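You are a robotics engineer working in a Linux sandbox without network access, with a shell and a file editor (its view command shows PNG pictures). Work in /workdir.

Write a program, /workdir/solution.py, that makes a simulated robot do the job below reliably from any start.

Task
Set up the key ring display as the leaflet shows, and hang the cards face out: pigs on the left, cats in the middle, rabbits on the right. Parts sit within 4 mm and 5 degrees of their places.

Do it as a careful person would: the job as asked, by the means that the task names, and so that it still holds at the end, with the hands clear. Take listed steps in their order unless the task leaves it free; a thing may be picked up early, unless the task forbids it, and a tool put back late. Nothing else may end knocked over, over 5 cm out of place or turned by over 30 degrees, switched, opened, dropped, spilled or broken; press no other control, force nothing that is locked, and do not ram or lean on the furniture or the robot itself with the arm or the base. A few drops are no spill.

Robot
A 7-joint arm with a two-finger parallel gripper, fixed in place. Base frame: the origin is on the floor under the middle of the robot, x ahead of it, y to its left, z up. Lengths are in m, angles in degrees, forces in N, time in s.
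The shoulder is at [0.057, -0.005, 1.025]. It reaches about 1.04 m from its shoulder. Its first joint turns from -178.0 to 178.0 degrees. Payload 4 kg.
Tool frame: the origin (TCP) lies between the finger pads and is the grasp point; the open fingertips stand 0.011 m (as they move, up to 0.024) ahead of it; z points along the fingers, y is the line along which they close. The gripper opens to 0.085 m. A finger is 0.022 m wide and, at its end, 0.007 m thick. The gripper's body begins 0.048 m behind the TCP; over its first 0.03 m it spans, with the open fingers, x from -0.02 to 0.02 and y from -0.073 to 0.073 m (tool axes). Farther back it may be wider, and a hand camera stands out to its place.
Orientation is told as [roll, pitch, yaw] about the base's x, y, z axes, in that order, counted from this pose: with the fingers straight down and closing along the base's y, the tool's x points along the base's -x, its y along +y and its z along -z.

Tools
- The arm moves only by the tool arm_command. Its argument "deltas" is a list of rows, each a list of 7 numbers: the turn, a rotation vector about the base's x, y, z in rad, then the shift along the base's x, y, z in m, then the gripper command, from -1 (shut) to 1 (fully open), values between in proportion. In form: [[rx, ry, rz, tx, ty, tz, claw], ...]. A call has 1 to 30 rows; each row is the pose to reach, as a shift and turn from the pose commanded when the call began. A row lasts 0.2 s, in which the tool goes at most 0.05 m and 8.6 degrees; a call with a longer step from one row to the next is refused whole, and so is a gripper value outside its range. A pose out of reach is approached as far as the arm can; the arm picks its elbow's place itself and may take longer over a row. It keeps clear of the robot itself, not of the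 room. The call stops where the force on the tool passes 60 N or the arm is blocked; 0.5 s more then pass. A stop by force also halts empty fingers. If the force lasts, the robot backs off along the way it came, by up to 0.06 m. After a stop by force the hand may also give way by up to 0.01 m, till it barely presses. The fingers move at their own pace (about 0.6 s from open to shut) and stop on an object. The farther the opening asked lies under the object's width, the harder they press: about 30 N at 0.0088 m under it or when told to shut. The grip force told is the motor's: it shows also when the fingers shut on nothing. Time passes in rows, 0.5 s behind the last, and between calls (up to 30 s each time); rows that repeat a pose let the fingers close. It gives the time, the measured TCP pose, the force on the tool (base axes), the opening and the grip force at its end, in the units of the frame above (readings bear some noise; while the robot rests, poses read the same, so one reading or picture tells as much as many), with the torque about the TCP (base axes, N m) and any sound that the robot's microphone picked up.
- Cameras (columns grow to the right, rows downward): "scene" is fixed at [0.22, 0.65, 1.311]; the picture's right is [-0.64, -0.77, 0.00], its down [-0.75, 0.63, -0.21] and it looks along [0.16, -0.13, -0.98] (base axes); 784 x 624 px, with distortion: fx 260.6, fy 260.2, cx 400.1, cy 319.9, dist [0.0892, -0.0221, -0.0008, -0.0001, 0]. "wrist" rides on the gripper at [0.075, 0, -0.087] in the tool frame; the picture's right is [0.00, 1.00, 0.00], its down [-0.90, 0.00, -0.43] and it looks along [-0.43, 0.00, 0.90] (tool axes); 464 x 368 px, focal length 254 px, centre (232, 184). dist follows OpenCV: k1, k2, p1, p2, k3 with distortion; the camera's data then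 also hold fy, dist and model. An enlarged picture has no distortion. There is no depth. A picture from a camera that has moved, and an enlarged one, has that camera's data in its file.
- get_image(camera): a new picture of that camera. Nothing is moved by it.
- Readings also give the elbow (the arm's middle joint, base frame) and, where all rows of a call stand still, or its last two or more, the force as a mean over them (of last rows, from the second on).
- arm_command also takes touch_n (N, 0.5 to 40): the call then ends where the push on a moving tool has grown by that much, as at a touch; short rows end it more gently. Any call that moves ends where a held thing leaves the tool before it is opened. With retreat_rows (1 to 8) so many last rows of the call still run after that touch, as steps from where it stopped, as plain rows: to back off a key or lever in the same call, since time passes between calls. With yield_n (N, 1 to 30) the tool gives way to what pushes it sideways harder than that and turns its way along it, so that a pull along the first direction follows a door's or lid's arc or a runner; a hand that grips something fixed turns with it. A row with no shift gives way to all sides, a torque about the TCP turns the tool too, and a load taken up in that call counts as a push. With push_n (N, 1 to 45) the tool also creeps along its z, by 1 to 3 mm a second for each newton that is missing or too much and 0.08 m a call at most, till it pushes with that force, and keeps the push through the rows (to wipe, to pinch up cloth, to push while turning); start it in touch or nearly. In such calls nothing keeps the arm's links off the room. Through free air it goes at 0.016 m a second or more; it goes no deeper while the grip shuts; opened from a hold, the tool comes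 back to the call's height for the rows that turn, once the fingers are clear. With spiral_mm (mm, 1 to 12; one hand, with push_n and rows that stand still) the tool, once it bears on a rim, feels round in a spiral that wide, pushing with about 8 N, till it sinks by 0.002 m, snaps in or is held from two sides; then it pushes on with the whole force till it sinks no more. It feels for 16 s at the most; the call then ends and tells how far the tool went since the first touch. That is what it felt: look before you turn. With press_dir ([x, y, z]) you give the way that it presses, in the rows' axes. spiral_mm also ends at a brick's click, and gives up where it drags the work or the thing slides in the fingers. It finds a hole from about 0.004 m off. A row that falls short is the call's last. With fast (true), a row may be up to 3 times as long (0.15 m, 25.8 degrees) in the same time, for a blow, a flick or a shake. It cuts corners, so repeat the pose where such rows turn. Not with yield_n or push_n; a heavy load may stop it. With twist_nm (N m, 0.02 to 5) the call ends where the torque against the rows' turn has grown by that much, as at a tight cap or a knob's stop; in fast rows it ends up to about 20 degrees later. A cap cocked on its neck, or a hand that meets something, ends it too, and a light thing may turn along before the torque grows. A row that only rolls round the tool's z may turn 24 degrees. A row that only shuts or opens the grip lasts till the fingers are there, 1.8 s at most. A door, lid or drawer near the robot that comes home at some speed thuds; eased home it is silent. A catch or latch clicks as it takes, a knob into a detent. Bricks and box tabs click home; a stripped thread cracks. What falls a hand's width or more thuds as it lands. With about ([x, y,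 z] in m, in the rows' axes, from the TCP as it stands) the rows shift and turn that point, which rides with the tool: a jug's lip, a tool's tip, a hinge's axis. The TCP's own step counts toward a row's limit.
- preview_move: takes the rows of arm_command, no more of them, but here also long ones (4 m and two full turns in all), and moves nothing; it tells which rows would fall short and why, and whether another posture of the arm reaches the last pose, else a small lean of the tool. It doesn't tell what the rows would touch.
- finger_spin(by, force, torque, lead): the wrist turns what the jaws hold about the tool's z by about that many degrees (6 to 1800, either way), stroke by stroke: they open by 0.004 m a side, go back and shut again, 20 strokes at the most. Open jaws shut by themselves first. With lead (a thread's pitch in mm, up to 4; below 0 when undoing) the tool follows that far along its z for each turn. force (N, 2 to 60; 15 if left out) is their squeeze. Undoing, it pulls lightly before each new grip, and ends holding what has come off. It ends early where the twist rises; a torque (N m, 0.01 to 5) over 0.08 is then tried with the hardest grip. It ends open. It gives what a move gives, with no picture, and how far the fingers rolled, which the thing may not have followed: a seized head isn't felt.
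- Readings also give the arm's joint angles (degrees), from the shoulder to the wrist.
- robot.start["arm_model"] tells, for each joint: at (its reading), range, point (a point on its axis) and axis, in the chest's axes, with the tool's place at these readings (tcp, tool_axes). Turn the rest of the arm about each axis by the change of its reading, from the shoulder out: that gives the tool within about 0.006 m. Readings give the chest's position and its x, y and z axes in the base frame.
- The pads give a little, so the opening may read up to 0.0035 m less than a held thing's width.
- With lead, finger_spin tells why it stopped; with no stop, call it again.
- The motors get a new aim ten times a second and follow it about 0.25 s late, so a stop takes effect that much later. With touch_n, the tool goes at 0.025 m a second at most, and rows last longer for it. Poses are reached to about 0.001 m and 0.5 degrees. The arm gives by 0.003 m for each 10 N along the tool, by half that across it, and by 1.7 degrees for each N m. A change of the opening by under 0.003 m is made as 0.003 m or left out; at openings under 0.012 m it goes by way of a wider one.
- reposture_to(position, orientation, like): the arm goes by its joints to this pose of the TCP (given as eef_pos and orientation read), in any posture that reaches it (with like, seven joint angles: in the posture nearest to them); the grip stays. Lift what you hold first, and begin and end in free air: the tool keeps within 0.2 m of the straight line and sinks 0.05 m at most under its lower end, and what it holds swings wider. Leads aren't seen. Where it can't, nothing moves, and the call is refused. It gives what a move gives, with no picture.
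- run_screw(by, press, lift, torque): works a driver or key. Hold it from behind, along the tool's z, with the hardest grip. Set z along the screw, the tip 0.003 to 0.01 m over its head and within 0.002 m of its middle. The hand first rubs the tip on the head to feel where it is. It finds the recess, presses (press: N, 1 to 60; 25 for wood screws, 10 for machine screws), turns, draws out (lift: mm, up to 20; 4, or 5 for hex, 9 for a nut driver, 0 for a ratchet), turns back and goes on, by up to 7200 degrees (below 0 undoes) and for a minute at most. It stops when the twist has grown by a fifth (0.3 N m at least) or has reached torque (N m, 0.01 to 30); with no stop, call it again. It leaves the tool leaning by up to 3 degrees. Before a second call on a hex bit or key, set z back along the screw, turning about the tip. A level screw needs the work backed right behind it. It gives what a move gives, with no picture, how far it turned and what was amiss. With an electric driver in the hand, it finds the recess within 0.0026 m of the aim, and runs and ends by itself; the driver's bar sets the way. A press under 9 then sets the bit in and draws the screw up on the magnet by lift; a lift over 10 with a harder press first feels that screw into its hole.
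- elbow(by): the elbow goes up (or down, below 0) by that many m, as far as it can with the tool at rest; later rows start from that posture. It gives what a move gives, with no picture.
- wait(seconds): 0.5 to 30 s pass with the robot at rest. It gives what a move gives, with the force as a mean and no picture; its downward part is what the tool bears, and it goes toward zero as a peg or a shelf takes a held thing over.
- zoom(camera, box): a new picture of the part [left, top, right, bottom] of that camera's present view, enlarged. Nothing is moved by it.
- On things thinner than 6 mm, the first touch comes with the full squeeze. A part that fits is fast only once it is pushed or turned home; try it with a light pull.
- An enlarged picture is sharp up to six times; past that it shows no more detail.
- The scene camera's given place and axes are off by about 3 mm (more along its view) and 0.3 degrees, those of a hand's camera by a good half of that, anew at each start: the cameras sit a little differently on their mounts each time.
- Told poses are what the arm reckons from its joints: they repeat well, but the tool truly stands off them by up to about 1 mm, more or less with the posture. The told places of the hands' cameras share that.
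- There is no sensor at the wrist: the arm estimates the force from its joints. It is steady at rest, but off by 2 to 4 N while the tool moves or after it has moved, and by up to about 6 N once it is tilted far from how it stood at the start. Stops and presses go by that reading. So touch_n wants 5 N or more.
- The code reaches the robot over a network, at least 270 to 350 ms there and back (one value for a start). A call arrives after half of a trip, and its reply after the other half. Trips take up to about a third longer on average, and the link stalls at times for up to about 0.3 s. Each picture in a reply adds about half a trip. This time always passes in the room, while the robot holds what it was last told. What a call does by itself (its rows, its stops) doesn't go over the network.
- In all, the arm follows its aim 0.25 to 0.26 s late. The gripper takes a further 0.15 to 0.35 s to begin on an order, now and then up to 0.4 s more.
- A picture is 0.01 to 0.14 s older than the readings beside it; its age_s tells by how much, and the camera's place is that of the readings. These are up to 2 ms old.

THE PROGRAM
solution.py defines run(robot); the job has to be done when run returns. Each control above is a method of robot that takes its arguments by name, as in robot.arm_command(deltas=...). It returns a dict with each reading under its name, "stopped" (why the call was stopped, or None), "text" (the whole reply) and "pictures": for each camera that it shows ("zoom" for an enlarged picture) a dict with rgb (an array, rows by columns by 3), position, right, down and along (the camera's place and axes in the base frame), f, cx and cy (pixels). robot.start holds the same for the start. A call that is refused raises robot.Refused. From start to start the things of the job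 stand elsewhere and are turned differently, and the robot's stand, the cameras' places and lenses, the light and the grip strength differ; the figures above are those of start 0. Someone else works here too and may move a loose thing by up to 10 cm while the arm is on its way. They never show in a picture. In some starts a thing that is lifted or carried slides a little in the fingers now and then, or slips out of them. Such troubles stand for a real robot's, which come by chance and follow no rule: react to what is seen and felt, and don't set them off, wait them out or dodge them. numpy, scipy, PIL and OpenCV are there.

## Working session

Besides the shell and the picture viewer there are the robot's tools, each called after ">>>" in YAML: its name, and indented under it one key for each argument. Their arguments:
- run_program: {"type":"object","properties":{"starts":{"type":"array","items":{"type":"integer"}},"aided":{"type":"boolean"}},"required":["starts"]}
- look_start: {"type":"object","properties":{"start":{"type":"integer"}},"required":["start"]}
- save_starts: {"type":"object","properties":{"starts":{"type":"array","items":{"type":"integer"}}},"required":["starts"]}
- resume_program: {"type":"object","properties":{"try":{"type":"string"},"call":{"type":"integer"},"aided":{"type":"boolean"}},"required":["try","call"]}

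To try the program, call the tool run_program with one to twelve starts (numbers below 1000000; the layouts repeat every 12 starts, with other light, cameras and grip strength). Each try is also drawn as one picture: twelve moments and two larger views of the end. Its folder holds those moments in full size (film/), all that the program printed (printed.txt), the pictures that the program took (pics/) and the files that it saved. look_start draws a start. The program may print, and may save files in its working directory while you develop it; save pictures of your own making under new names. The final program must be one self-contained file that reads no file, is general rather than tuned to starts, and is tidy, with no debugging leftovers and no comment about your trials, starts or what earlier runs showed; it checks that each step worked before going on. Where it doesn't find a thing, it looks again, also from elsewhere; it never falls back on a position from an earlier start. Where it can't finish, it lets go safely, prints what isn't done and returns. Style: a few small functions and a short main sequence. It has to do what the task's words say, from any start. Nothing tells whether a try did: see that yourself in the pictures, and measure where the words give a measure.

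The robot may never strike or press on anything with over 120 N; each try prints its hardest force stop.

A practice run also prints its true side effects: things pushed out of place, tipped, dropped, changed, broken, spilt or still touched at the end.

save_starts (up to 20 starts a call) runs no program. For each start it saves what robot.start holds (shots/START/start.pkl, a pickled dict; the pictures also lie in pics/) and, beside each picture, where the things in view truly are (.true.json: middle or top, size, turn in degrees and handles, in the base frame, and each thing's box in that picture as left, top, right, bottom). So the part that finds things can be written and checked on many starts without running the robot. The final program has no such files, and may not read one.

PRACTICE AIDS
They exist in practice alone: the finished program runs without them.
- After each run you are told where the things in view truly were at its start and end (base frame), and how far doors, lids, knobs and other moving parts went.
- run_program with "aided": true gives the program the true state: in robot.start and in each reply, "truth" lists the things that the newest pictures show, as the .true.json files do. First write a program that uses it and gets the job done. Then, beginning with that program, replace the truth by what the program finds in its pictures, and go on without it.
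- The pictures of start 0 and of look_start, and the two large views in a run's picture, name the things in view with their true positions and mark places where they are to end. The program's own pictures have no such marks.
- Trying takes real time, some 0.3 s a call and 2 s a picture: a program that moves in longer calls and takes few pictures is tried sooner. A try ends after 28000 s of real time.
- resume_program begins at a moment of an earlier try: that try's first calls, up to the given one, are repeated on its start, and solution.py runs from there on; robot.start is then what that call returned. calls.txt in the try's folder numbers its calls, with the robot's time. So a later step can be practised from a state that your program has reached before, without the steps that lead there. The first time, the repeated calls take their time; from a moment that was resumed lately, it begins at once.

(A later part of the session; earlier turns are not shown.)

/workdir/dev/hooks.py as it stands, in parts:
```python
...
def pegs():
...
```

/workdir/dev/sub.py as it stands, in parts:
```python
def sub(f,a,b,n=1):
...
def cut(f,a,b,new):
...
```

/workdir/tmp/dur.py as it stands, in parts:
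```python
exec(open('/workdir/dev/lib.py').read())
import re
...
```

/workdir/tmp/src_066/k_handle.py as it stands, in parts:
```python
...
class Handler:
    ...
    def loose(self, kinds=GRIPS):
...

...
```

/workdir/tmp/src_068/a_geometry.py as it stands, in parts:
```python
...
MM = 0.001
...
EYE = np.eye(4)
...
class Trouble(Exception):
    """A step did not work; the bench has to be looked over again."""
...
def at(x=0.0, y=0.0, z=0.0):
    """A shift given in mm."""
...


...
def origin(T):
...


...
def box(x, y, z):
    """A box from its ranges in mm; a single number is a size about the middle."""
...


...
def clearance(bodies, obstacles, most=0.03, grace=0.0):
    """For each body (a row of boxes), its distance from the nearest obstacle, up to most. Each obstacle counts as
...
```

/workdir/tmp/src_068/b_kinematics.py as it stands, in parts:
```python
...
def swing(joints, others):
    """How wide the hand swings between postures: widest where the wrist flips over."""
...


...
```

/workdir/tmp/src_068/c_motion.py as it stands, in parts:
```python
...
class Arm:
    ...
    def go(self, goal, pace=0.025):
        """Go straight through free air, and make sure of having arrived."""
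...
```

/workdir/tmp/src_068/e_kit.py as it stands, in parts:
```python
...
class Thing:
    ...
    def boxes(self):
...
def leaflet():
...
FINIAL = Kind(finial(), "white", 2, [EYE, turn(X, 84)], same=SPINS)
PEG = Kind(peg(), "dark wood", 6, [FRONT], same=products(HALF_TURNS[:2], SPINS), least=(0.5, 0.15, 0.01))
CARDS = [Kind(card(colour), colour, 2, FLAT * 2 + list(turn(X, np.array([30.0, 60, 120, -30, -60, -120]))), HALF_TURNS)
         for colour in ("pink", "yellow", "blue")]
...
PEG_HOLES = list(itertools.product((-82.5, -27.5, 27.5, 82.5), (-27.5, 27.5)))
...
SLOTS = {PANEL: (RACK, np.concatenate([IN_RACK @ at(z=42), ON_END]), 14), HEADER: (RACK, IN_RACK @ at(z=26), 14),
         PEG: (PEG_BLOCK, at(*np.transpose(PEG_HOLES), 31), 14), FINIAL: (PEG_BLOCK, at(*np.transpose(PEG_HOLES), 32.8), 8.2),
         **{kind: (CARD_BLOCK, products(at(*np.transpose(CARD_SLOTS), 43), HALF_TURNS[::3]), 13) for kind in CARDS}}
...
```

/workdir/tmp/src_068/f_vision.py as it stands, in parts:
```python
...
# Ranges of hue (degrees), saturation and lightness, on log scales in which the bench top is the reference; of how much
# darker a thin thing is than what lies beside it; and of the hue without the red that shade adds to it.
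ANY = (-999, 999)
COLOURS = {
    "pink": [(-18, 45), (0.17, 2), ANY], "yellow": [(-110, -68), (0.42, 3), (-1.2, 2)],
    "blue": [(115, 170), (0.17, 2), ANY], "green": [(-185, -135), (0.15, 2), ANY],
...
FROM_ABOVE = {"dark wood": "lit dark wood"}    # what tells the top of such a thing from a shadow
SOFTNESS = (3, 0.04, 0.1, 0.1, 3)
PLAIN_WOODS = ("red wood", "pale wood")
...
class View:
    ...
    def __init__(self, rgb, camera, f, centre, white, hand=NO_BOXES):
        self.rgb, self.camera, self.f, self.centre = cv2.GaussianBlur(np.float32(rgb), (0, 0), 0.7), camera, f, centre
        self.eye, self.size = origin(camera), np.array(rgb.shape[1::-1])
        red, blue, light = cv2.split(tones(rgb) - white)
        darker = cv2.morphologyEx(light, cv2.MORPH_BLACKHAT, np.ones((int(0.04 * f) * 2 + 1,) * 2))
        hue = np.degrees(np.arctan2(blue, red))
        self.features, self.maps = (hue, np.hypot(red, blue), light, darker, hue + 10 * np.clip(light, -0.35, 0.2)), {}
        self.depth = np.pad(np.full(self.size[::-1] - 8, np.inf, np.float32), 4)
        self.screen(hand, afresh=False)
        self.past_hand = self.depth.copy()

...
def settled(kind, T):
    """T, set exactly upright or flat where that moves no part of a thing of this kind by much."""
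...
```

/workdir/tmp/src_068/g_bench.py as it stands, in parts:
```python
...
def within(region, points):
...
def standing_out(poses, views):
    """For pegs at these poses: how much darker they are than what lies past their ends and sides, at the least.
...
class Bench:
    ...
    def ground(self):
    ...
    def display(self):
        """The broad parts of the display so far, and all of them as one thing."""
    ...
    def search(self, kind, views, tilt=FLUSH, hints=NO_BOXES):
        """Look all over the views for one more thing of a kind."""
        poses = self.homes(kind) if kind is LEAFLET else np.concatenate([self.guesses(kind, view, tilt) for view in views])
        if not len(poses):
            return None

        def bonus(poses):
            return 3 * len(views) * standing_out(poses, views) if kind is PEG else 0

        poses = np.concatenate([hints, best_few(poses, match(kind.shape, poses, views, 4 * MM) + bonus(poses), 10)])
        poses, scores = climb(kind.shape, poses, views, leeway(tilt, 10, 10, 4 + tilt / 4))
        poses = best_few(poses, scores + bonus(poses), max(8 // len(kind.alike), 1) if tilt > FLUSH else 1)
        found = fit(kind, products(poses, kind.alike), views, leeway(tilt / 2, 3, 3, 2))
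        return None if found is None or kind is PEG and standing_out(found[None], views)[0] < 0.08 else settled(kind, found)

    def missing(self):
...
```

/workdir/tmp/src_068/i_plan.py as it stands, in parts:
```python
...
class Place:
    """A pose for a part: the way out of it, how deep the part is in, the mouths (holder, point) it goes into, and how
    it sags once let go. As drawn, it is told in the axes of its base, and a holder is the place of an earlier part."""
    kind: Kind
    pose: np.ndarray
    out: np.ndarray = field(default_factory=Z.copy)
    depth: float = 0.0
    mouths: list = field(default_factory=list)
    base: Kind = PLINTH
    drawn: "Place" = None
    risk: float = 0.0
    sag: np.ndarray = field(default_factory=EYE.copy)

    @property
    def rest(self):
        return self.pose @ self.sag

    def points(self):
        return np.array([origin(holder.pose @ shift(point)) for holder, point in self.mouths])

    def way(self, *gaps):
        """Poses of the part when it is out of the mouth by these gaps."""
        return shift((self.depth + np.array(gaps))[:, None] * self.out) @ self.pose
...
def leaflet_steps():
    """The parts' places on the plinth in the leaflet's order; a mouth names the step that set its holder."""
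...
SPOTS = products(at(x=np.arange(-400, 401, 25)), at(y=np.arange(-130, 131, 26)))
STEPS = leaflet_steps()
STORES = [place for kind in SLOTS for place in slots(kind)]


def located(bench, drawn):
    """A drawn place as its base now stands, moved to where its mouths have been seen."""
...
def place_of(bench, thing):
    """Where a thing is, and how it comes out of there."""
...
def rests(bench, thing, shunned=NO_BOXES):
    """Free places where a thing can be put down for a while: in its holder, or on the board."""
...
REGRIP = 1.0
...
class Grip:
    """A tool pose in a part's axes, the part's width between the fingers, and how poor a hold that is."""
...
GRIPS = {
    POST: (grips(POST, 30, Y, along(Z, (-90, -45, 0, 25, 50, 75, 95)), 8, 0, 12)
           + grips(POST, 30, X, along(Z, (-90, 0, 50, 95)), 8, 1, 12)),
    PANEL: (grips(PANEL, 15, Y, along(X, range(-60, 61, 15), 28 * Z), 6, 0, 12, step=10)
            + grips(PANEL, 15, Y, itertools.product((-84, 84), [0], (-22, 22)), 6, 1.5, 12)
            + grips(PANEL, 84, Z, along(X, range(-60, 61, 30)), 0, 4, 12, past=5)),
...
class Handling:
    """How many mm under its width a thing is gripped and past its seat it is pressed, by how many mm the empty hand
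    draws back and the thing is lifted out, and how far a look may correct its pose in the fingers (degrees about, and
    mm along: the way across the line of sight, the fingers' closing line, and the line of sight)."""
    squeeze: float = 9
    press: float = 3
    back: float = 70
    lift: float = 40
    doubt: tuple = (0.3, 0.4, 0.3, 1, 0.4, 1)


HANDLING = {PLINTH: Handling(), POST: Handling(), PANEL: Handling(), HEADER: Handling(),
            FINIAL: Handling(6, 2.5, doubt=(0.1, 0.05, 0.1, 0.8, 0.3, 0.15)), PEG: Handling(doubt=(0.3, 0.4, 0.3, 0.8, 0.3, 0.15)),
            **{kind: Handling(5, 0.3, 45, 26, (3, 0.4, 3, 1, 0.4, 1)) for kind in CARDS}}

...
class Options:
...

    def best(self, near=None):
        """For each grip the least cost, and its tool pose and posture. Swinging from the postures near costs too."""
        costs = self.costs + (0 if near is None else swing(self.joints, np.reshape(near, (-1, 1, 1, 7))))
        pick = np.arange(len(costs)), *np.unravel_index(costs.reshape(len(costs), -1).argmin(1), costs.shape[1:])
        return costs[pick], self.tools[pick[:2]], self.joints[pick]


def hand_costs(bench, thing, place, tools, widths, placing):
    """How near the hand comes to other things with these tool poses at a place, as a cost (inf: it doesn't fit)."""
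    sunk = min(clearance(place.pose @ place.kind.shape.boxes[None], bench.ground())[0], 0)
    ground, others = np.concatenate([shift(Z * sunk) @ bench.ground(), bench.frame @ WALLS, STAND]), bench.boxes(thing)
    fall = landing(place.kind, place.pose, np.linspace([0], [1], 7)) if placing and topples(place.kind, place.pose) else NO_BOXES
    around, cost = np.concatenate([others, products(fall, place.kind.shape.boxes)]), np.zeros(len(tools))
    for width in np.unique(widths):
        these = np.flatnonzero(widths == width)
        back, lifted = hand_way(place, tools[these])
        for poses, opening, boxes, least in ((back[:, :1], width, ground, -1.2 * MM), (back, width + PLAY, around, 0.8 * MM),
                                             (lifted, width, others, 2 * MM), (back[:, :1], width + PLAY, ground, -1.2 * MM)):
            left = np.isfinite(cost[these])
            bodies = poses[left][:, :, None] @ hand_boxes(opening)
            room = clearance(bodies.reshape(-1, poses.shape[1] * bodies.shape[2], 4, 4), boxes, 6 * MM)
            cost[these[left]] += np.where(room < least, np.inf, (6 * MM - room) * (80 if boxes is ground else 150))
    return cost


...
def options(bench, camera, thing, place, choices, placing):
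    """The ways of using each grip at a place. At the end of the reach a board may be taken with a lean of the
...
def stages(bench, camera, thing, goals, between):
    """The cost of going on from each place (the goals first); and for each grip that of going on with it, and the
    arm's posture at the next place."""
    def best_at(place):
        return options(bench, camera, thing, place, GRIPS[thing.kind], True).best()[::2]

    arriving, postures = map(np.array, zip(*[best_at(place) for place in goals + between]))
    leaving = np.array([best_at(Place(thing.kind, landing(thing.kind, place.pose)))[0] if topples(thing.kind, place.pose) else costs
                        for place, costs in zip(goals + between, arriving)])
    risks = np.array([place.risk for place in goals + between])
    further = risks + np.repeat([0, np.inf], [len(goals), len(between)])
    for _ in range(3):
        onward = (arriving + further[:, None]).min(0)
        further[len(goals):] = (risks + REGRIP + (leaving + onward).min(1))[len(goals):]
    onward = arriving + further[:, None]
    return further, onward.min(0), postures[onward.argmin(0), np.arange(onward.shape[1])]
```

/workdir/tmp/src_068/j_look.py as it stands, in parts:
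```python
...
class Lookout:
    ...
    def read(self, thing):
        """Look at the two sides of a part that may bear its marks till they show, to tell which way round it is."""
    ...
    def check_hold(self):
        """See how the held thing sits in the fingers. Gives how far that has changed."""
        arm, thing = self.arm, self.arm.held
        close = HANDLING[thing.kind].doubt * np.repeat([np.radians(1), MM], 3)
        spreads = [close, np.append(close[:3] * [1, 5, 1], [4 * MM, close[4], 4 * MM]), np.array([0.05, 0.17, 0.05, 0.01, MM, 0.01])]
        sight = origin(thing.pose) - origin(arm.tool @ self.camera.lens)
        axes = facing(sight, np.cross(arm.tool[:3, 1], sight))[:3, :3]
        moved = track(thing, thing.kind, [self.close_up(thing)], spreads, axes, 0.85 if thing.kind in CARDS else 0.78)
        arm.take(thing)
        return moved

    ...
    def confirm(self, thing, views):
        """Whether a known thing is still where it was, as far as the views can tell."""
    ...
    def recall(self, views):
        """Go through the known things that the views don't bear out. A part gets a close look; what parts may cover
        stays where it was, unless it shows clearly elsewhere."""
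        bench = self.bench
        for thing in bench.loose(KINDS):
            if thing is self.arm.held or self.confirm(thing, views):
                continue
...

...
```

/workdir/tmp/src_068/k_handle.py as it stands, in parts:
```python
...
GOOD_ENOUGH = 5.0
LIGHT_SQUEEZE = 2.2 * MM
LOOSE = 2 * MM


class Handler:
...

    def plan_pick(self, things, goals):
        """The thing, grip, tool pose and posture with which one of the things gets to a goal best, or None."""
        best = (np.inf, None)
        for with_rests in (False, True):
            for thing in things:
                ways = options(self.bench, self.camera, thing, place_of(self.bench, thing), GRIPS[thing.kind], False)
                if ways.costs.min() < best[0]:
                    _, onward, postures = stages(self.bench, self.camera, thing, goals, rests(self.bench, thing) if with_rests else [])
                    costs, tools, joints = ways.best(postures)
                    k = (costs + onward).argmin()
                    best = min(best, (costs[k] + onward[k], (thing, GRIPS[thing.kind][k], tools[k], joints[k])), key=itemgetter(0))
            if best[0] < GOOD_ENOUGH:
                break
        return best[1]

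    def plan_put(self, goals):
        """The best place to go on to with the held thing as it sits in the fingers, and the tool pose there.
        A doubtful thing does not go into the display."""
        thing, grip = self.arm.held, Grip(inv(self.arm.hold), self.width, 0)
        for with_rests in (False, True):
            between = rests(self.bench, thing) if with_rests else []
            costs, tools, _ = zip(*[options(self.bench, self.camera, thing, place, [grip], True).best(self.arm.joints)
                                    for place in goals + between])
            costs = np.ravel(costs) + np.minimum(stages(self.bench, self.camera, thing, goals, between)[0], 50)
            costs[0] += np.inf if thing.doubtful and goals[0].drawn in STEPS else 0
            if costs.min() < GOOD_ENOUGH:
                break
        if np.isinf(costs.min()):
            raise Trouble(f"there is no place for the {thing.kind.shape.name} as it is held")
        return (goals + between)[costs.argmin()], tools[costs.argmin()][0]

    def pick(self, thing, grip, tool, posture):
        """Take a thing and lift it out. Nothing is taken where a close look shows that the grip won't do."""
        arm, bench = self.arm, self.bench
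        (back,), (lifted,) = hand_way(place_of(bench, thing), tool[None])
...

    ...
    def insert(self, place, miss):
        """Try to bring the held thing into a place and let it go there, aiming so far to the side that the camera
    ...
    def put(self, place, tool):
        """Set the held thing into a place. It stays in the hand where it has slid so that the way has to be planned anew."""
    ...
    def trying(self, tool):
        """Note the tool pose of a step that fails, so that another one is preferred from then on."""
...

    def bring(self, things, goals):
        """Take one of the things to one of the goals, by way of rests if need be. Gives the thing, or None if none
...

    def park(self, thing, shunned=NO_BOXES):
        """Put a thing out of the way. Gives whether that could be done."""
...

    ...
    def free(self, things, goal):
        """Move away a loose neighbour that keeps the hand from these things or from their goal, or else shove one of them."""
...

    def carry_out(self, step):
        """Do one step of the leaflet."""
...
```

```bash
cd /workdir; export OMP_NUM_THREADS=1 OPENBLAS_NUM_THREADS=1; cat dev/sub.py; cat > tmp/e1.py <<'E'
import sys; sys.path.insert(0,'/workdir/dev')
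from sub import *
# glare
sub('f','''# darker a thin thing is than what lies beside it; and of the hue without the red that shade adds to it.''',
'''# darker a thin thing is than what lies beside it; of the hue without the red that shade adds to it; and of the
# saturation with what glare takes from it.''')
sub('f','''"yellow": [(-110, -68), (0.42, 3), (-1.2, 2)],''','''"yellow": [(-110, -68), ANY, (-1.2, 2), ANY, ANY, (0.42, 3)],''')
sub('f','SOFTNESS = (3, 0.04, 0.1, 0.1, 3)','SOFTNESS = (3, 0.04, 0.1, 0.1, 3, 0.04)')
sub('f','''        hue = np.degrees(np.arctan2(blue, red))
        self.features, self.maps = (hue, np.hypot(red, blue), light, darker, hue + 10 * np.clip(light, -0.35, 0.2)), {}
''','''        hue, saturation = np.degrees(np.arctan2(blue, red)), np.hypot(red, blue)
        glare = np.clip((self.rgb[..., 1] - 244) / 8, 0, 1)
        self.features = hue, saturation, light, darker, hue + 10 * np.clip(light, -0.35, 0.2), saturation * (1 + 0.6 * glare)
        self.maps = {}
''')
# wild fits
sub('g','''        return None if found is None or kind is PEG and standing_out(found[None], views)[0] < 0.08 else settled(kind, found)
''','''        if found is None or not within(self.frame @ box(1400, 1000, (-40, 250)), origin(found)):
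            return None
        return None if kind is PEG and standing_out(found[None], views)[0] < 0.08 else settled(kind, found)
''')
# swing never outweighs a regrip
sub('i','''    def best(self, near=None):
        """For each grip the least cost, and its tool pose and posture. Swinging from the postures near costs too."""
        costs = self.costs + (0 if near is None else swing(self.joints, np.reshape(near, (-1, 1, 1, 7))))
''','''    def best(self, near=None, with_rests=False):
        """For each grip the least cost, and its tool pose and posture. Swinging from the postures near costs too, but
        less than a regrip where there are rests, lest a thing be put back for ever to spare the swing."""
        swings = 0 if near is None else swing(self.joints, np.reshape(near, (-1, 1, 1, 7)))
        costs = self.costs + (0.9 * REGRIP * np.tanh(swings / REGRIP) if with_rests else swings)
''')
sub('k','ways.best(postures)','ways.best(postures, with_rests)')
# as held, a thing may drop a little
sub('i','''def hand_costs(bench, thing, place, tools, widths, placing):
    """How near the hand comes to other things with these tool poses at a place, as a cost (inf: it doesn't fit)."""
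    sunk = min(clearance(place.pose @ place.kind.shape.boxes[None], bench.ground())[0], 0)
''','''def hand_costs(bench, thing, place, tools, widths, placing):
    """How near the hand comes to other things with these tool poses at a place, as a cost (inf: it doesn't fit)."""
    sunk = min(clearance(place.pose @ place.kind.shape.boxes[None], bench.ground())[0], 0) - place.drop
''')
sub('i','''    """A pose for a part: the way out of it, how deep the part is in, the mouths (holder, point) it goes into, and how
    it sags once let go. As drawn, it is told in the axes of its base, and a holder is the place of an earlier part."""''',
'''    """A pose for a part: the way out of it, how deep the part is in, the mouths (holder, point) it goes into, how it
    sags once let go, and how far it may drop. As drawn, it is told in the axes of its base, and a holder is the place
    of an earlier part."""''')
sub('i','''    sag: np.ndarray = field(default_factory=EYE.copy)

''','''    sag: np.ndarray = field(default_factory=EYE.copy)
    drop: float = 0.0

''')
sub('i','''    """The cost of going on from each place (the goals first); and for each grip that of going on with it, and the
    arm's posture at the next place."""''','''    """The cost of going on from each place (the goals first); and for each grip that of going on with it, the
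    arm's posture at the next place, and whether that is a goal."""''')
sub('i','''    return further, onward.min(0), postures[onward.argmin(0), np.arange(onward.shape[1])]''',
'''    best = onward.argmin(0)
    return further, onward.min(0), postures[best, np.arange(len(best))], best < len(goals)''')
cut('k','    def plan_pick(self','    def pick(self','''    def plan_pick(self, things, goals):
        """The thing, grip, tool pose and posture with which one of the things gets to a goal best, and whether it
        gets there in one go; or None."""
        best = (np.inf, None)
        for with_rests in (False, True):
            for thing in things:
                ways = options(self.bench, self.camera, thing, place_of(self.bench, thing), GRIPS[thing.kind], False)
                if ways.costs.min() < best[0]:
                    between = rests(self.bench, thing) if with_rests else []
                    _, onward, postures, direct = stages(self.bench, self.camera, thing, goals, between)
                    costs, tools, joints = ways.best(postures, with_rests)
                    k = (costs + onward).argmin()
                    plan = thing, GRIPS[thing.kind][k], tools[k], joints[k], direct[k]
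                    best = min(best, (costs[k] + onward[k], plan), key=itemgetter(0))
            if best[0] < GOOD_ENOUGH:
                break
        return best[1]

    def plan_put(self, goals, rests_only):
        """The best place to go on to with the held thing as it sits in the fingers, and the tool pose there."""
        thing, grip = self.arm.held, Grip(inv(self.arm.hold), self.width, 0)
        for with_rests in (False, True):
            between = rests(self.bench, thing) if with_rests else []
            ways = [options(self.bench, self.camera, thing, replace(place, drop=DROP), [grip], True) for place in goals + between]
            costs, tools, _ = zip(*[way.best(self.arm.joints, with_rests) for way in ways])
            costs = np.ravel(costs) + np.minimum(stages(self.bench, self.camera, thing, goals, between)[0], 50)
            costs[:len(goals)] += np.inf if rests_only else 0
            if costs.min() < GOOD_ENOUGH:
                break
        if np.isinf(costs.min()):
            raise Trouble(f"there is no place for the {thing.kind.shape.name} as it is held")
        return (goals + between)[costs.argmin()], tools[costs.argmin()][0]

''')
sub('k','''LOOSE = 2 * MM
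''','''LOOSE = 2 * MM
DROP = 3.5 * MM
''')
cut('k','    def bring(self','    def park(self','''    def bring(self, things, goals, to_last_rest=False):
        """Take one of the things to one of the goals, by way of rests if need be, or only to where it can go on from
        in one go. A doubtful thing does not go into the display. Gives the thing, or None if none can be gripped."""
        arm = self.arm
        for turn_number in range(14):
            if arm.held:
                things = [arm.held]
                place, tool = self.plan_put(goals, to_last_rest or arm.held.doubtful and goals[0].drawn in STEPS)
                with self.trying(tool):
                    self.put(place, tool)
                if place in goals and not arm.held:
                    return things[0]
                continue
            for thing in things:
                if thing.doubtful:
                    self.eyes.read(thing)
            plan = self.plan_pick(things, goals)
            if not plan:
                return None
            thing, grip, tool, posture, direct = plan
            if direct and to_last_rest:
                return thing
            with self.trying(tool):
                self.pick(thing, grip, tool, posture)
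            self.bench.failures += [tool] * (turn_number > 4)
        raise Trouble(f"the {things[0].kind.shape.name} does not get to its place")

''')
cut('k','    def carry_out(self','@@END','''    def fetch(self, things, step, to_last_rest=False):
        """Bring one of the things to a step's place, and clear the way if need be. Gives that thing."""
        for _ in range(6):
            things, goal = [thing for thing in things if thing in self.bench.things], located(self.bench, step)
            if not things:
                raise Trouble(f"a {step.kind.shape.name} is not to be seen")
            if brought := self.bring(things, [goal], to_last_rest):
                return brought
            self.free(things, goal)
        raise Trouble(f"the {step.kind.shape.name} can't be reached")

    def lay_out_cards(self):
        """Turn the stray cards so that each can be hung in one go: once cards hang, work on the bench loosens their pegs."""
        for step in FIRST_CARDS:
            for card in self.bench.loose([step.kind]):
                if not place_of(self.bench, card).mouths:
                    self.fetch([card], step, to_last_rest=True)

    def carry_out(self, step):
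        """Do one step of the leaflet."""
        if step is FIRST_CARDS[0]:
            self.lay_out_cards()
        self.bench.placed[step] = self.fetch(self.bench.loose([step.kind]), step)


''') if 0 else None
sub('i','''STEPS = leaflet_steps()
''','''STEPS = leaflet_steps()
FIRST_CARDS = [step for step in STEPS if step.kind in CARDS][:len(CARDS)]
''')
s=open('/workdir/src/k_handle.py').read(); i=s.index('    def carry_out(self')
open('/workdir/src/k_handle.py','w').write(s[:i]+'''    def fetch(self, things, step, to_last_rest=False):
        """Bring one of the things to a step's place, and clear the way if need be. Gives that thing."""
        for _ in range(6):
            things, goal = [thing for thing in things if thing in self.bench.things], located(self.bench, step)
            if not things:
                raise Trouble(f"a {step.kind.shape.name} is not to be seen")
            if brought := self.bring(things, [goal], to_last_rest):
                return brought
            self.free(things, goal)
        raise Trouble(f"the {step.kind.shape.name} can't be reached")

    def lay_out_cards(self):
        """Turn the stray cards so that each can be hung in one go: once cards hang, work on the bench loosens their pegs."""
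        for step in FIRST_CARDS:
            for card in self.bench.loose([step.kind]):
                if not place_of(self.bench, card).mouths:
                    self.fetch([card], step, to_last_rest=True)

    def carry_out(self, step):
        """Do one step of the leaflet."""
        if step is FIRST_CARDS[0]:
            self.lay_out_cards()
        self.bench.placed[step] = self.fetch(self.bench.loose([step.kind]), step)


''')
# finials
sub('e','at(*np.transpose(PEG_HOLES), 32.8), 8.2)','at(*np.transpose(PEG_HOLES), 31), 10)')
sub('i','''    mm along: the way across the line of sight, the fingers' closing line, and the line of sight)."""''',
'''    mm along: the way across the line of sight, the fingers' closing line, and the line of sight) as long as so large
    a share of its outline is borne out."""''')
sub('i','''    doubt: tuple = (0.3, 0.4, 0.3, 1, 0.4, 1)
''','''    doubt: tuple = (0.3, 0.4, 0.3, 1, 0.4, 1)
    share: float = 0.78
''')
sub('i','''            FINIAL: Handling(6, 2.5, doubt=(0.1, 0.05, 0.1, 0.8, 0.3, 0.15)), PEG: Handling(doubt=(0.3, 0.4, 0.3, 0.8, 0.3, 0.15)),
            **{kind: Handling(5, 0.3, 45, 26, (3, 0.4, 3, 1, 0.4, 1)) for kind in CARDS}}''',
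'''            FINIAL: Handling(6, 2.5, doubt=(0.1, 0.05, 0.1, 0.8, 0.3, 0.15), share=0.59),
            PEG: Handling(doubt=(0.3, 0.4, 0.3, 0.8, 0.3, 0.15)),
            **{kind: Handling(5, 0.3, 45, 26, (3, 0.4, 3, 1, 0.4, 1), 0.85) for kind in CARDS}}''')
sub('j','''        spreads = [close, np.append(close[:3] * [1, 5, 1], [4 * MM, close[4], 4 * MM]), np.array([0.05, 0.17, 0.05, 0.01, MM, 0.01])]
''','''        spreads = [close, np.append(close[:3] * [1, 5, 1], [4 * MM, close[4], 4 * MM]),
                   np.append(np.minimum(30 * close[:3], [0.05, 0.17, 0.05]), [0.01, MM, 0.01])]
''')
sub('j','axes, 0.85 if thing.kind in CARDS else 0.78)','axes, HANDLING[thing.kind].share)')
sub('j','''        """Go through the known things that the views don't bear out. A part gets a close look; what parts may cover
        stays where it was, unless it shows clearly elsewhere."""''','''        """Go through the known things that the views don't bear out, or that were left in the display unchecked. A
        part gets a close look; what parts may cover stays where it was, unless it shows clearly elsewhere."""''')
sub('j','if thing is self.arm.held or self.confirm(thing, views):','if thing is self.arm.held or place_of(bench, thing).drawn not in STEPS and self.confirm(thing, views):')
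E
python tmp/e1.py; grep -n "FINIAL: (PEG_BLOCK" src/e_kit.py; grep -v "fit#" runs/068_start40/log.txt | sed -n '/carry_out step6/,$p' | cut -c1-175 | head -70
```

```text
def sub(f,a,b,n=1):
    f='/workdir/'+f if '/' in f else __import__('glob').glob(f'/workdir/src/{f[0]}_*.py')[0]
    s=open(f).read(); assert a in s,(f,a); open(f,'w').write(s.replace(a,b,n))
def cut(f,a,b,new):
    f='/workdir/'+f if '/' in f else __import__('glob').glob(f'/workdir/src/{f[0]}_*.py')[0]
    s=open(f).read(); i=s.index(a); j=s.index(b,i) if b else len(s); open(f,'w').write(s[:i]+new+s[j:])
138:         PEG: (PEG_BLOCK, at(*np.transpose(PEG_HOLES), 31), 14), FINIAL: (PEG_BLOCK, at(*np.transpose(PEG_HOLES), 31), 10),
307 757s carry_out step6 finial
307 757s pick finial[458 12 13] x[-0.8 0.6 0] z[0 0 1] grip21@[-2 0 -6] z[-0.3 0 -1] x[-1 0 0.3] 
316 775s grasp -> True w20.4 g12
318 778s put step6 finial[-115 63 240] x[1 0 0] z[0 0 1] 
332 799s arm_command 13 F [1.2 1.1 1.5] w20.4 STOP in row 9: the force on the tool chan 
333 803s arm_command 9 F [-0.3 1.8 -0.8] w20.4 STOP in row 7: the force on the tool chan 
333 803s insert 0.0 -> False 
343 818s arm_command 13 F [0.8 1.7 0.9] w20.4 STOP in row 9: the force on the tool chan 
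344 822s arm_command 9 F [1 2.4 1.1] w20.4 STOP in row 6: the force on the tool chan 
344 822s insert 1.3 -> False 
354 837s arm_command 13 F [0 0.8 0.9] w20.4 STOP in row 10: the force on the tool cha 
355 840s arm_command 8 F [-1.1 1.6 1.3] w20.4 STOP in row 7: the force on the tool chan 
355 840s insert -1.3 -> False 
365 857s arm_command 13 F [0.5 0.8 0.7] w19.9 STOP in row 10: the force on the tool cha 
366 861s arm_command 8 F [-0.3 2.2 4.1] w19.6 
366 861s release left 1.3
367 867s arm_command 12 F [-0.7 1.4 -0.4] w28.8 THUD
367 867s insert 0.3 -> True 
369 869s TROUBLE Trouble('the finial is not where it was thought to be') ['carry_out', 'bring', 'put', 'check_seat', 'refit', 'track']
369 869s look_over
400 1018s recall 
400 1037s missing [] undone [7, 8, 9, 10, 11, 12, 13, 14, 15, 16, 17, 18, 19]
400 1037s carry_out step7 finial
400 1037s pick finial[144 -79 21] x[0.8 0.6 0] z[0 0 1] grip21@[2 0 -6] z[0.3 0 -1] x[-1 0 -0.3] 
410 1056s grasp -> True w19.9 g10
412 1061s put step7 finial[115 59 242] x[1 0 0] z[0 0 1] 
427 1084s arm_command 13 F [0.2 1.8 4.5] w19.9 
427 1084s release left -0.5
428 1088s insert 0.0 -> True 
430 1090s carry_out step8 peg
430 1093s pick peg[208 -63 30] x[1 0 0] z[0 0 1] grip8@[1 0 16] z[0.7 0 -0.7] x[-0.7 0 -0.7] 
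443 1112s grasp -> True w7.9 g20
445 1119s put step8 peg[-60 42 100] x[1 0 0] z[0 -1 0.2] 
460 1147s push left 7.0 yield -0.1
460 1147s release left 7.0
461 1156s insert 0.0 -> True 
464 1159s PEGS [-7.1 87] 81
464 1159s carry_out step9 peg
464 1161s pick peg[263 -63 31] x[1 0 0] z[0 0 1] grip8@[1 0 16] z[0.7 0 -0.7] x[-0.7 0 -0.7] 
473 1175s grasp -> True w7.9 g21
475 1181s put step9 peg[-2 40 102] x[1 0 0] z[0 -1 0.2] 
489 1202s push left 7.8 yield 0.2
489 1202s release left 7.8
490 1209s insert 0.0 -> True 
493 1212s PEGS [-7.1 87] 81 [-7.8 87] 81
493 1212s carry_out step10 peg
493 1213s pick peg[208 -117 30] x[1 0 0] z[0 0 1] grip8@[1 0 16] z[0.7 0 -0.7] x[-0.7 0 -0.7] 
502 1224s grasp -> True w7.9 g21
504 1227s put step10 peg[61 40 104] x[1 0 0] z[0 -1 0.2] 
518 1247s push left 7.3 yield 0.4
518 1247s release left 7.3
519 1254s insert 0.0 -> True 
522 1257s PEGS [-7.1 87] 81 [-7.8 87] 81 [-8.5 86] 83
522 1257s carry_out step11 pink card
522 1257s pick pink card[294 108 43] x[1 0 0] z[0 -0.1 1] grip46@[0 -3 20] z[0 0.7 -0.7] x[0 0.7 0.7] 
533 1273s grasp -> True w46.0 g12
535 1278s put step11 pink card[-62 37 73] x[1 0 0] z[0 -0.1 1] 
552 1311s push left 17.2 yield -0.0
556 1316s release left 0.1
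557 1319s insert 0.0 -> True 
564 1326s PEGS [-7.1 86] 83 [-7.8 87] 81 [-8.5 86] 83
564 1326s carry_out step12 yellow card
564 1326s pick yellow card[214 37 42] x[1 0 0] z[0 -0.1 1] grip46@[0 -9 20] z[0 0.3 -1] x[0 -1 -0.3] 
575 1338s grasp -> True w46.0 g12
577 1342s put step12 yellow card[-2 37 74] x[1 0 0] z[0 -0.1 1] 
593 1358s push left 17.8 yield -0.1
597 1361s release left -1.2
598 1363s insert 0.0 -> True 
606 1369s PEGS [-7.1 86] 85 [-7.8 86] 83 [-8.5 86] 83
606 1370s carry_out step13 blue card
```

```bash
cd /workdir; grep -v "fit#" runs/068_start40/log.txt | sed -n '/carry_out step19/,$p' | grep -v "recall\|look_over\|push left\|release\|PEGS" | sed -E 's/^([0-9]+) [0-9]+s /\1 /' | cut -c1-190 | head -60; grep -v "fit#" runs/068_start40/log.txt | grep -B8 -A3 "not in its hole" | cut -c1-150 | head -24
```

```text
990 carry_out step19 blue card
990 pick blue card[331 -26 16] x[1 -0.2 0.1] z[-0.2 -0.9 0.2] grip46@[0 4 20] z[0 -0.9 -0.5] x[0 -0.5 0.9] 
1000 grasp -> True w46.0 g13
1002 put rest blue card[-175 -104 36] x[0 -1 0] z[0.3 0 1] 
1010 insert 0.0 -> True 
1010 inspect blue card[-149 -104 0] x[0 -1 0] z[1 0 0] 
1014 pick blue card[-146 -104 2] x[0 -1 0] z[1 0 0] grip46@[0 -6 -22] z[0 0.7 -0.7] x[0 0.7 0.7] 
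1024 grasp -> True w46.0 g13
1026 put step19 blue card[62 36 157] x[1 0 0] z[0 -0.1 1] 
1028 REFUSED reposture_to it found no way there; nothing moved
1048 insert 0.0 -> True 
1063 TROUBLE Trouble('a peg is not in its hole') ['firm_pegs', 'looseness', 'gauge']
1143 examine yellow card[2 -10 32] x[1 0.1 0] z[0 -0.5 -0.8] -> yellow card[3 -11 32] x[1 0.1 0] z[0 -0.5 -0.8] ERR [-0.4 0.6 0]
1150 examine finial[-166 69 7] x[0 -1 0] z[-1 0 0.1] -> finial[-166 66 10] x[0 -1 0.3] z[-1 0.1 0] 
1150 missing [] undone [6, 12]
1150 carry_out step6 finial
1150 free step6 finial[-115 60 241] x[1 0 0] z[0 0 1]
1150 shove finial[-166 66 10] x[0 -1 0.3] z[-1 0.1 0]
1150 TROUBLE Trouble("the finial can't be reached") ['carry_out', 'free']
1212 missing [] undone [6, 12]
1212 carry_out step6 finial
1212 free step6 finial[-114 60 241] x[1 0 0] z[0 0 1]
1212 shove finial[-166 66 10] x[0 -1 0.3] z[-1 0.1 0]
1218 arm_command 19 F [0.2 1.1 0.8] w0.0 STOP in row 18: the force on the tool cha 
1219 arm_command 7 F [0.1 1.8 -0.2] w0.0 STOP in row 5: the force on the tool chan 
1230 examine finial[-166 26 10] x[0 -1 0.3] z[-1 0.1 0] -> finial[-165 54 12] x[0.1 -1 0] z[-1 -0.1 0.1] 
1230 pick finial[-165 54 12] x[0.1 -1 0] z[-1 -0.1 0.1] grip21@[-6 0 -2] z[-1 0 -0.3] x[-0.3 0 1] 
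1235 free step6 finial[-114 60 241] x[1 0 0] z[0 0 1]
1235 shove finial[-168 54 12] x[0 -1 0] z[-1 0 0.1]
1239 arm_command 19 F [0 2.7 0] w0.0 STOP in row 19: the force on the tool cha 
1240 arm_command 4 F [0 2.6 0.9] w0.0 STOP in row 3: the force on the tool chan 
1254 examine finial[-167 30 12] x[0 -1 0] z[-1 0 0.1] -> finial[-166 55 10] x[0 -1 0] z[-1 0 0.1] 
1254 pick finial[-166 55 10] x[0 -1 0] z[-1 0 0.1] grip21@[-6 0 -2] z[-1 0 -0.3] x[-0.3 0 1] 
1260 free step6 finial[-114 60 241] x[1 0 0] z[0 0 1]
1260 shove finial[-167 54 11] x[0 -1 0] z[-1 0 0.1]
1265 arm_command 19 F [0.2 0.1 0.7] w0.0 STOP in row 19: the force on the tool cha 
1266 arm_command 4 F [0.3 0.5 0.8] w0.0 STOP in row 4: the force on the tool chan 
1273 examine finial[-168 16 11] x[0 -1 0] z[-1 0 0.1] -> finial[-167 49 9] x[0 -1 0] z[-1 0 0.1] 
1273 free step6 finial[-114 60 241] x[1 0 0] z[0 0 1]
1273 shove finial[-167 49 9] x[0 -1 0] z[-1 0 0.1]
1277 arm_command 19 F [0 1.4 1.1] w0.0 STOP in row 19: the force on the tool cha 
1278 arm_command 5 F [0.4 1.7 0.3] w0.0 STOP in row 4: the force on the tool chan 
1279 arm_command 16 F [2.4 3.3 4.3] w0.0 THUD
1289 examine finial[-167 12 9] x[0 -1 0] z[-1 0 0.1] -> finial[-166 50 10] x[-0.1 -0.8 -0.5] z[-1 0.1 0.1] 
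1289 free step6 finial[-114 60 241] x[1 0 0] z[0 0 1]
1289 shove finial[-166 50 10] x[-0.1 -0.8 -0.5] z[-1 0.1 0.1]
1292 arm_command 18 F [0.1 2 0.6] w0.0 STOP in row 16: the force on the tool cha 
1293 arm_command 7 F [-0.4 1.6 0] w0.0 STOP in row 3: the force on the tool chan 
1299 examine finial[-166 65 10] x[-0.1 -0.8 -0.5] z[-1 0.1 0.1] -> finial[-163 64 10] x[-0.2 -0.6 -0.8] z[-0.9 0.3 0] 
1299 free step6 finial[-114 60 241] x[1 0 0] z[0 0 1]
1299 shove finial[-163 64 10] x[-0.2 -0.6 -0.8] z[-0.9 0.3 0]
1303 arm_command 19 F [0.8 1.6 1.6] w0.0 STOP in row 19: the force on the tool cha 
1304 arm_command 4 F [-0.6 1.4 0.6] w0.0 STOP in row 4: the force on the tool chan 
1305 arm_command 20 F [1.1 3.1 3.1] w0.0 THUD
1310 examine finial[-162 15 10] x[-0.2 -0.6 -0.8] z[-0.9 0.3 0] -> finial[-165 53 10] x[-0.2 -0.9 0.3] z[-1 0.3 0.1] 
1310 TROUBLE Trouble("the finial can't be reached") ['carry_out']
1410 inspect yellow card[3 -11 32] x[1 0.1 0] z[0 -0.5 -0.8] 
1418 examine pink card[-67 -80 1] x[1 0 0] z[0 1 0] -> pink card[-66 -81 2] x[1 0 0] z[0 1 0] ERR [-0.2 1 -0.5]
1422 examine pink card[-67 -9 32] x[1 0 0] z[0 -0.6 -0.8] -> pink card[-66 -10 34] x[1 0 0] z[0 -0.6 -0.8] ERR [-0.4 1.2 -0.2]
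1426 examine yellow card[21 -60 11] x[1 -0.2 0] z[-0.2 -1 -0.3] -> yellow card[22 -61 12] x[1 -0.2 0] z[-0.2 -1 -0.3] ERR [-0.6 0.8 0.2]
1010 2372s inspect blue card[-149 -104 0] x[0 -1 0] z[1 0 0] 
1014 2380s pick blue card[-146 -104 2] x[0 -1 0] z[1 0 0] grip46@[0 -6 -22] z[0 0.7 -0.7] x[0 0.7 0.7] 
1024 2401s grasp -> True w46.0 g13
1026 2406s put step19 blue card[62 36 157] x[1 0 0] z[0 -0.1 1] 
1028 2411s REFUSED reposture_to it found no way there; nothing moved
1043 2439s push left 17.3 yield 0.1
1047 2449s release left -0.7
1048 2453s insert 0.0 -> True 
1063 2473s TROUBLE Trouble('a peg is not in its hole') ['firm_pegs', 'looseness', 'gauge']
1064 2475s PEGS [-8.5 85] 85 [-8.5 86] 84 [-9.9 169] 87 [-9.2 169] 86 [-8.5 170] 84
1064 2475s look_over
1136 2616s recall 
```

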